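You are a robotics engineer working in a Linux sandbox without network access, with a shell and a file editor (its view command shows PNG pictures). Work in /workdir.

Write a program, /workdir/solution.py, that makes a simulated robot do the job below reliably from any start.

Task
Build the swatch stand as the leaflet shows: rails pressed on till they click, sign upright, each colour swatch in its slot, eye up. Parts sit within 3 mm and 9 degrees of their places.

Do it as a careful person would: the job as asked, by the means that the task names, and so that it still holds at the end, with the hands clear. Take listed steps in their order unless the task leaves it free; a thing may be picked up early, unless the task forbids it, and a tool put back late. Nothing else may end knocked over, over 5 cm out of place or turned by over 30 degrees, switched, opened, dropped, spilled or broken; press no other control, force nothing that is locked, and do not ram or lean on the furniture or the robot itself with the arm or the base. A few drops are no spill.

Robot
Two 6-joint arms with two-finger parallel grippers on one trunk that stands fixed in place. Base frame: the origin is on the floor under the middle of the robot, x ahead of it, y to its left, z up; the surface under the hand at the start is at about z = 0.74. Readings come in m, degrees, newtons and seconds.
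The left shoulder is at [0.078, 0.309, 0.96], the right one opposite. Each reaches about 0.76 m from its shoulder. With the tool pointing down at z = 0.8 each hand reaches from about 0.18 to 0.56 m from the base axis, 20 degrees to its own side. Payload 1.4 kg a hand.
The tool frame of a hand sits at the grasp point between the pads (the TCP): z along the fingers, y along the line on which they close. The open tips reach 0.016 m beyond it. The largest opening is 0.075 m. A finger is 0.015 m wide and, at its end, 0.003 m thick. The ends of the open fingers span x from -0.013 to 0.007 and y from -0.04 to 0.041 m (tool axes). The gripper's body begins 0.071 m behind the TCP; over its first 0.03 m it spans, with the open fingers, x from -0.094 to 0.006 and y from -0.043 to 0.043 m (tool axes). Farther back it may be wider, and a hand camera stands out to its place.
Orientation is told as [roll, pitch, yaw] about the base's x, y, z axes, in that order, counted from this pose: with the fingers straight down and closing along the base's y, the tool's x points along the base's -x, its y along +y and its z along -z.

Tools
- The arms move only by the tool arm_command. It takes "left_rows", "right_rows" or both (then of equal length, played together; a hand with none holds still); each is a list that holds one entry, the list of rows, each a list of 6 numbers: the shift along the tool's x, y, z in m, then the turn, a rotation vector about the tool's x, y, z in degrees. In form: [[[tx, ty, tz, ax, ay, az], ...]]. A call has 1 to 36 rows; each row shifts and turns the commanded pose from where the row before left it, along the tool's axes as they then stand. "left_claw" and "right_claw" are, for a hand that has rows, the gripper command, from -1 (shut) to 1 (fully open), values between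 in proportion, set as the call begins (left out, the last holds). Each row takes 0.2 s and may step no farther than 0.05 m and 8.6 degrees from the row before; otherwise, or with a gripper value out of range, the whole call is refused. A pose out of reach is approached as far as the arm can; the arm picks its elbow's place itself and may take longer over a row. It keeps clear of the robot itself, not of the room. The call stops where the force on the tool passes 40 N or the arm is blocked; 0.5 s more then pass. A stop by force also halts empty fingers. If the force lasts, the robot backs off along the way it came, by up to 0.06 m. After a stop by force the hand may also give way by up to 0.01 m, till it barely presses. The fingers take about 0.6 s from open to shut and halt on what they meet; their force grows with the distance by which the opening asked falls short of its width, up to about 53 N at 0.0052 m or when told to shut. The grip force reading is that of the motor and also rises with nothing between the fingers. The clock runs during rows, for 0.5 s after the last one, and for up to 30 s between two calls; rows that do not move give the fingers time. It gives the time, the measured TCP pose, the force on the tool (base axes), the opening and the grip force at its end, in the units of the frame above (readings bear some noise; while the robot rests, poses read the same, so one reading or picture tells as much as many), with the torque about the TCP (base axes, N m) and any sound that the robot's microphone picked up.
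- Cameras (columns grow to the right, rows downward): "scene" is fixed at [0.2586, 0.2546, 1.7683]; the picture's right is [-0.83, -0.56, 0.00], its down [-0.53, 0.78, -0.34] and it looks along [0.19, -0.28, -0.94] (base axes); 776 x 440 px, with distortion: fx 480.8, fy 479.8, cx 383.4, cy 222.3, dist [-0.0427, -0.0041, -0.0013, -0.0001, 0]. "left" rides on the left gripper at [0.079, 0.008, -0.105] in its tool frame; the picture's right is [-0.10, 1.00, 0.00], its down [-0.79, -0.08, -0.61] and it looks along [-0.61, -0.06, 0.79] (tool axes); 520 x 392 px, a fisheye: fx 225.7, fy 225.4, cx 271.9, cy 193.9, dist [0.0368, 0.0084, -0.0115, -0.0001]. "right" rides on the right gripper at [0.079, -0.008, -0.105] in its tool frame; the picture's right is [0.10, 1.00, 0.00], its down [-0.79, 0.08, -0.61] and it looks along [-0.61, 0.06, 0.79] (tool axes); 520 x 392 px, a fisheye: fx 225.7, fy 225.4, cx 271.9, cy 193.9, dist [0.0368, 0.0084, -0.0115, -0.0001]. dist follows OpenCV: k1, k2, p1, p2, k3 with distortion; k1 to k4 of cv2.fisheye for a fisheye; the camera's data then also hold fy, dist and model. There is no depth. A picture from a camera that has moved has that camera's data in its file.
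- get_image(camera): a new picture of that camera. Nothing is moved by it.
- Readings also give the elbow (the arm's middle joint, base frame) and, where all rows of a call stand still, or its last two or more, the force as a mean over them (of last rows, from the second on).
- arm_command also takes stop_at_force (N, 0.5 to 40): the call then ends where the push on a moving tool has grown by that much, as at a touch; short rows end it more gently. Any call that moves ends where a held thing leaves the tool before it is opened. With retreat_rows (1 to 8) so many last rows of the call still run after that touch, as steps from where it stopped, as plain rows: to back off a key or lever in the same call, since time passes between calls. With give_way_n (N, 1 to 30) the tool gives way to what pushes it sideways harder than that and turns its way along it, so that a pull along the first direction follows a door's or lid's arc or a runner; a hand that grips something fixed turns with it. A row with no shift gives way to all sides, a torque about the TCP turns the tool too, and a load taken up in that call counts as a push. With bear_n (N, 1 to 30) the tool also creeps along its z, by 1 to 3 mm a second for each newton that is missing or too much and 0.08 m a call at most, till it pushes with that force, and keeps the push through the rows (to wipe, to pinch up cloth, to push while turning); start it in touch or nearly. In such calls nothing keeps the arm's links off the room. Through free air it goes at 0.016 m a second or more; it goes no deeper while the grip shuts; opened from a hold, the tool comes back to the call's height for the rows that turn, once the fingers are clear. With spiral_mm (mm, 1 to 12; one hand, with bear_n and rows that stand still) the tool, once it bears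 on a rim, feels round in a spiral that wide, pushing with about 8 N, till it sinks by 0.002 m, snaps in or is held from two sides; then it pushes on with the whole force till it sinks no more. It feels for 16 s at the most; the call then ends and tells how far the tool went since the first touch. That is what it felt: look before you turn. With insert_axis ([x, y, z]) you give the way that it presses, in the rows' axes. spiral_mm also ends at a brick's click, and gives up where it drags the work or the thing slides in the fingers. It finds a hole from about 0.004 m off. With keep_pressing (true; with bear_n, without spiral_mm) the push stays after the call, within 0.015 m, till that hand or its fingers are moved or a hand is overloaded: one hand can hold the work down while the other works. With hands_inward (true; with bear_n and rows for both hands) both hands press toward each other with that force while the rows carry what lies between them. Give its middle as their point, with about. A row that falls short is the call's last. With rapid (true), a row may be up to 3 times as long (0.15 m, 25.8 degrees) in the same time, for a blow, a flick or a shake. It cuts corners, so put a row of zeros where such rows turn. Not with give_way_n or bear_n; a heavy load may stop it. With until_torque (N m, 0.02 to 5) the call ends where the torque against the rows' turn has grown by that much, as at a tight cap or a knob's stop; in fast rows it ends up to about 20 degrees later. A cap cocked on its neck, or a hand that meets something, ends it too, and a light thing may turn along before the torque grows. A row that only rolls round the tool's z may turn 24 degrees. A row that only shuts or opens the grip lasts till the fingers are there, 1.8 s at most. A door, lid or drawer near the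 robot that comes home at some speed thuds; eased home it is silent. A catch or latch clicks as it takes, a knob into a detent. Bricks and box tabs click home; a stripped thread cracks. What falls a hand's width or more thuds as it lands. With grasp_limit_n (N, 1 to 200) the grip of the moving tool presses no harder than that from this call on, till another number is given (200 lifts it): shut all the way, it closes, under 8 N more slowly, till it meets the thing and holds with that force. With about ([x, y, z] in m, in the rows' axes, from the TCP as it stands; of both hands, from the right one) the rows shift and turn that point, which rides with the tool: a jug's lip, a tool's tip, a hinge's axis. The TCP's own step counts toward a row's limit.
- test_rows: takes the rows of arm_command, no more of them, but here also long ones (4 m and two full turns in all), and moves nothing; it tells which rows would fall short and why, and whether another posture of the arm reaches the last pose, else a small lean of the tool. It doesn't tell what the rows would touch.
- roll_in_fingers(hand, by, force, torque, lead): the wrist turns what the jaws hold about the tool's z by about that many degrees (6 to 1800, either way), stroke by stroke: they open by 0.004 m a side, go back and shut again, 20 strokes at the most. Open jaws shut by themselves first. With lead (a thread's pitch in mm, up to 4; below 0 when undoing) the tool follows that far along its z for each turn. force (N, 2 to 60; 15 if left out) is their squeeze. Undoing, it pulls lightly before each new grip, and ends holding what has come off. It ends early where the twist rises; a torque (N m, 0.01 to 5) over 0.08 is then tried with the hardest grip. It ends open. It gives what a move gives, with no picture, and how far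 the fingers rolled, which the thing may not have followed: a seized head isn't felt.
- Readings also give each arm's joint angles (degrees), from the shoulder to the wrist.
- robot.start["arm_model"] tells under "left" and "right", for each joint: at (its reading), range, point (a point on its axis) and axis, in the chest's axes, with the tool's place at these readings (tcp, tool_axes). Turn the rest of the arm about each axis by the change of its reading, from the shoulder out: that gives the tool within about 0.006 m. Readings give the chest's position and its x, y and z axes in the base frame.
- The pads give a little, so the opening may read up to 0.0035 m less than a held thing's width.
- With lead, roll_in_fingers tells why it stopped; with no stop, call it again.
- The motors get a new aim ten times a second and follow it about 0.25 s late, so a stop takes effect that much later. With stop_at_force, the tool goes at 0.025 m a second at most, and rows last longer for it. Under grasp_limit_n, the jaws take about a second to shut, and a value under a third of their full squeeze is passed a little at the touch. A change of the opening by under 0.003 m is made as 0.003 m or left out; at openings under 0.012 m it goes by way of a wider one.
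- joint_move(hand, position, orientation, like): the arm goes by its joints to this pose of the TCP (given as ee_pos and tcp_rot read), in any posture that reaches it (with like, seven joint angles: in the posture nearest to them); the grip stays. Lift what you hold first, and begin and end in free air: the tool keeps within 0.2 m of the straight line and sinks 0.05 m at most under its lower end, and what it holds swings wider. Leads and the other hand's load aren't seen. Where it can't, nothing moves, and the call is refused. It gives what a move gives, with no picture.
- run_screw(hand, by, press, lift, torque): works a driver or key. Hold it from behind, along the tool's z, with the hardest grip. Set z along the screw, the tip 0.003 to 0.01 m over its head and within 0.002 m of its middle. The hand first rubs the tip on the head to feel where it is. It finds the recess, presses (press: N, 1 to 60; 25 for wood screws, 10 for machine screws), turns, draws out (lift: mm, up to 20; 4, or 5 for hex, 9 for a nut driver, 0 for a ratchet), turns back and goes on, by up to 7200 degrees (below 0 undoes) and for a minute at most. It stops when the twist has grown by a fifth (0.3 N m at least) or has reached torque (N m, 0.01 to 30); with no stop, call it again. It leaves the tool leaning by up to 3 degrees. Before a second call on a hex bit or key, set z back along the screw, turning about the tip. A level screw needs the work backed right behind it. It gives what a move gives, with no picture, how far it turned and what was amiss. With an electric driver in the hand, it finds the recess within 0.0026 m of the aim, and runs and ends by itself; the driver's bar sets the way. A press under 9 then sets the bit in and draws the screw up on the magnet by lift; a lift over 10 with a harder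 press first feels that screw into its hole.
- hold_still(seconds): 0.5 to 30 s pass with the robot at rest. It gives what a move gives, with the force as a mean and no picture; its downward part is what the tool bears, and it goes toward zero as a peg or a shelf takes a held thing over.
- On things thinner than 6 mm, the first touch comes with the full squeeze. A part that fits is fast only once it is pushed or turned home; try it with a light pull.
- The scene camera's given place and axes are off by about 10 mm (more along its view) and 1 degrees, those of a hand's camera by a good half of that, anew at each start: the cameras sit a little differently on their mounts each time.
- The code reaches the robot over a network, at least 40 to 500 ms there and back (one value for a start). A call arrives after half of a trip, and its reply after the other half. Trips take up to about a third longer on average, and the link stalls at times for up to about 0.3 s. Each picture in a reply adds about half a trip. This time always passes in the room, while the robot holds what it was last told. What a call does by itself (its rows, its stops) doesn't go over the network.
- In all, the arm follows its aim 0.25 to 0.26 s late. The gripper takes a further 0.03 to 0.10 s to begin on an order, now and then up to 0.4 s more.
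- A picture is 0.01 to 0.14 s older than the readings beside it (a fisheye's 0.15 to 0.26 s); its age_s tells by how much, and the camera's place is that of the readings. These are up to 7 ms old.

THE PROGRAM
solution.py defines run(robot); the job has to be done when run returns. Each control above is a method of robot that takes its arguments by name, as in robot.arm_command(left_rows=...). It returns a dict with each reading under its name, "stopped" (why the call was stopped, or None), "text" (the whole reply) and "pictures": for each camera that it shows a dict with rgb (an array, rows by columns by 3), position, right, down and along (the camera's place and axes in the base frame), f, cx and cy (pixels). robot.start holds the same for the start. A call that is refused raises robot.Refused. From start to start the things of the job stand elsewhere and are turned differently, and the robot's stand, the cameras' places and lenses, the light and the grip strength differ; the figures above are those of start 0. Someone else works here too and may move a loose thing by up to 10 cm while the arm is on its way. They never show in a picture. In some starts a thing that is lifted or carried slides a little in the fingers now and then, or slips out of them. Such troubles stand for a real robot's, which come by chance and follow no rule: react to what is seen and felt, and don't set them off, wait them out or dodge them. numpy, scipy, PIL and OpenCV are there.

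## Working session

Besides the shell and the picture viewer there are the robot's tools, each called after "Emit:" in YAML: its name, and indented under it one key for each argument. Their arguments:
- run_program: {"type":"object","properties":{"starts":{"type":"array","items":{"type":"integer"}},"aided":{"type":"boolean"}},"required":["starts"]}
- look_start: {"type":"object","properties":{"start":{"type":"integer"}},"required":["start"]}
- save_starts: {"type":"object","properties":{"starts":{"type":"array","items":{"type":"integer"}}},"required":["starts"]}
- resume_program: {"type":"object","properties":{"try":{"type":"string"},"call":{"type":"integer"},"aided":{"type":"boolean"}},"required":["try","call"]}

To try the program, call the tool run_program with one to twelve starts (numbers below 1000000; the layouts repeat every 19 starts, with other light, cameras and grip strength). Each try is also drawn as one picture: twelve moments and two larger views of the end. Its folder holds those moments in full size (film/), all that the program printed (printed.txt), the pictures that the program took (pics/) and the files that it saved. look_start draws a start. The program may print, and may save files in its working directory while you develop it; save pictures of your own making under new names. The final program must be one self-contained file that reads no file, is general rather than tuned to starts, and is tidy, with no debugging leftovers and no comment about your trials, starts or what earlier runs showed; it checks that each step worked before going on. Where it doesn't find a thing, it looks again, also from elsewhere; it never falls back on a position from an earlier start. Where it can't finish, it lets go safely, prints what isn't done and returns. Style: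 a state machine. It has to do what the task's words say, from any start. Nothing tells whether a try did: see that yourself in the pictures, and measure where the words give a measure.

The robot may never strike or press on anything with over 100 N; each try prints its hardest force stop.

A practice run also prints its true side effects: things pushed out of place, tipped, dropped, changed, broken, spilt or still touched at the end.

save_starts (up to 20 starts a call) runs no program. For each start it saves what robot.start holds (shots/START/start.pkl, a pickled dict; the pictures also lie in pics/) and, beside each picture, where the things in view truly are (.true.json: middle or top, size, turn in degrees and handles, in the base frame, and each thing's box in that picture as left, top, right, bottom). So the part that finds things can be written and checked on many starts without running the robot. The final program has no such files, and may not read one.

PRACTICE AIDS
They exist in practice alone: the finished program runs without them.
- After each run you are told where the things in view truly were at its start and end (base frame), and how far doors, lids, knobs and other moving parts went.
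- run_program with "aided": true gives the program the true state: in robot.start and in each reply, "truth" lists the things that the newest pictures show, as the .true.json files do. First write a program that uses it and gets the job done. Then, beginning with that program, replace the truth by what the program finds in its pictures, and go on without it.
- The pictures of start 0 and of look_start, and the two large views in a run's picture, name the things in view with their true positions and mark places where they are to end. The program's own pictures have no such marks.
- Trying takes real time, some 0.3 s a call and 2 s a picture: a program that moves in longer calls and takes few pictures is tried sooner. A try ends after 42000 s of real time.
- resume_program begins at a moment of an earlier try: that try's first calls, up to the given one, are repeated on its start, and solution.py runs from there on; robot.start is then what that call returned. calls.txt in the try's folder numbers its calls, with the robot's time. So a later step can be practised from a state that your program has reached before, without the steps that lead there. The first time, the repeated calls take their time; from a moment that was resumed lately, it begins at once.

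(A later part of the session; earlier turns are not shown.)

View /tmp/m325.png

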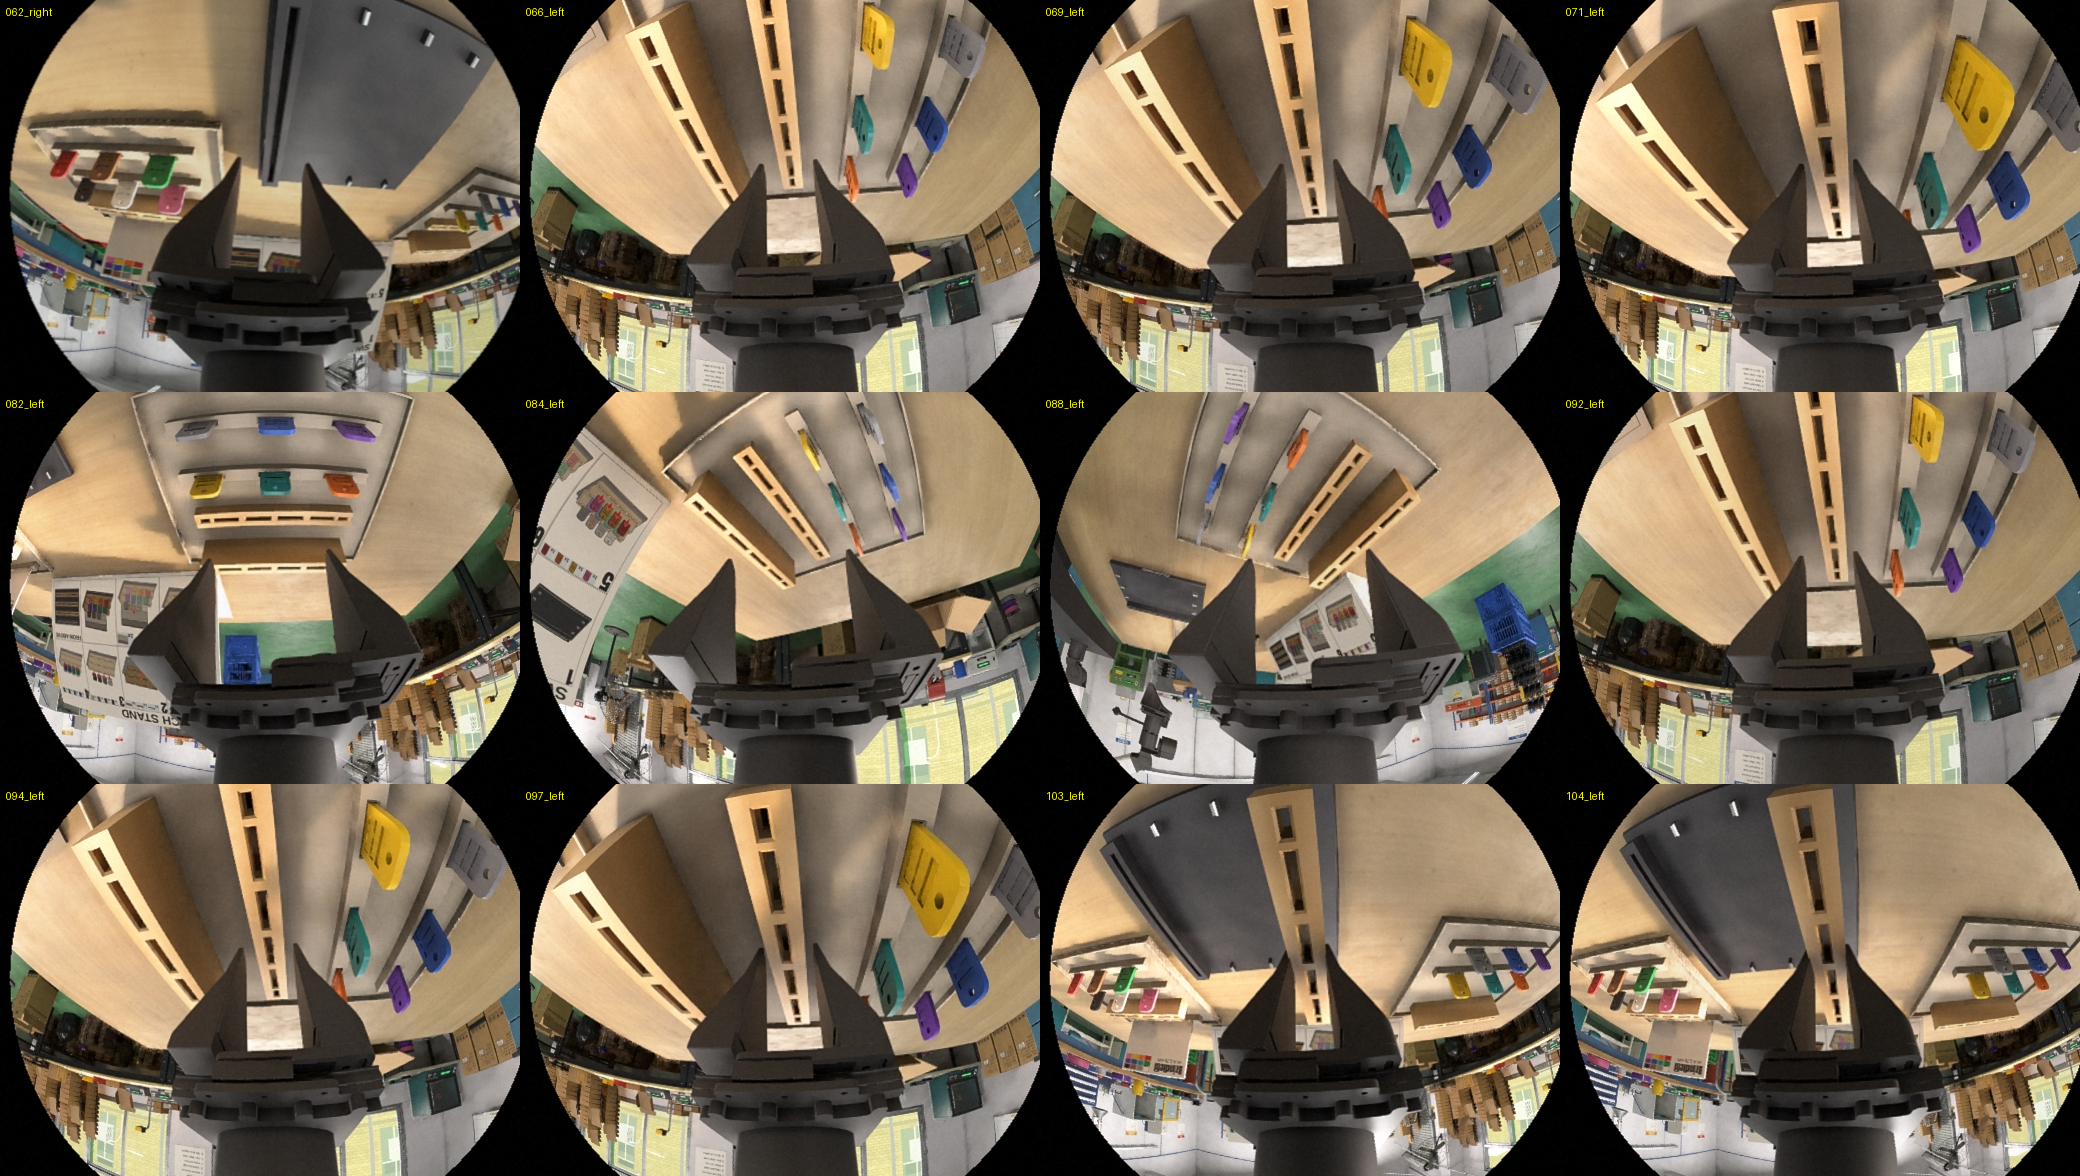

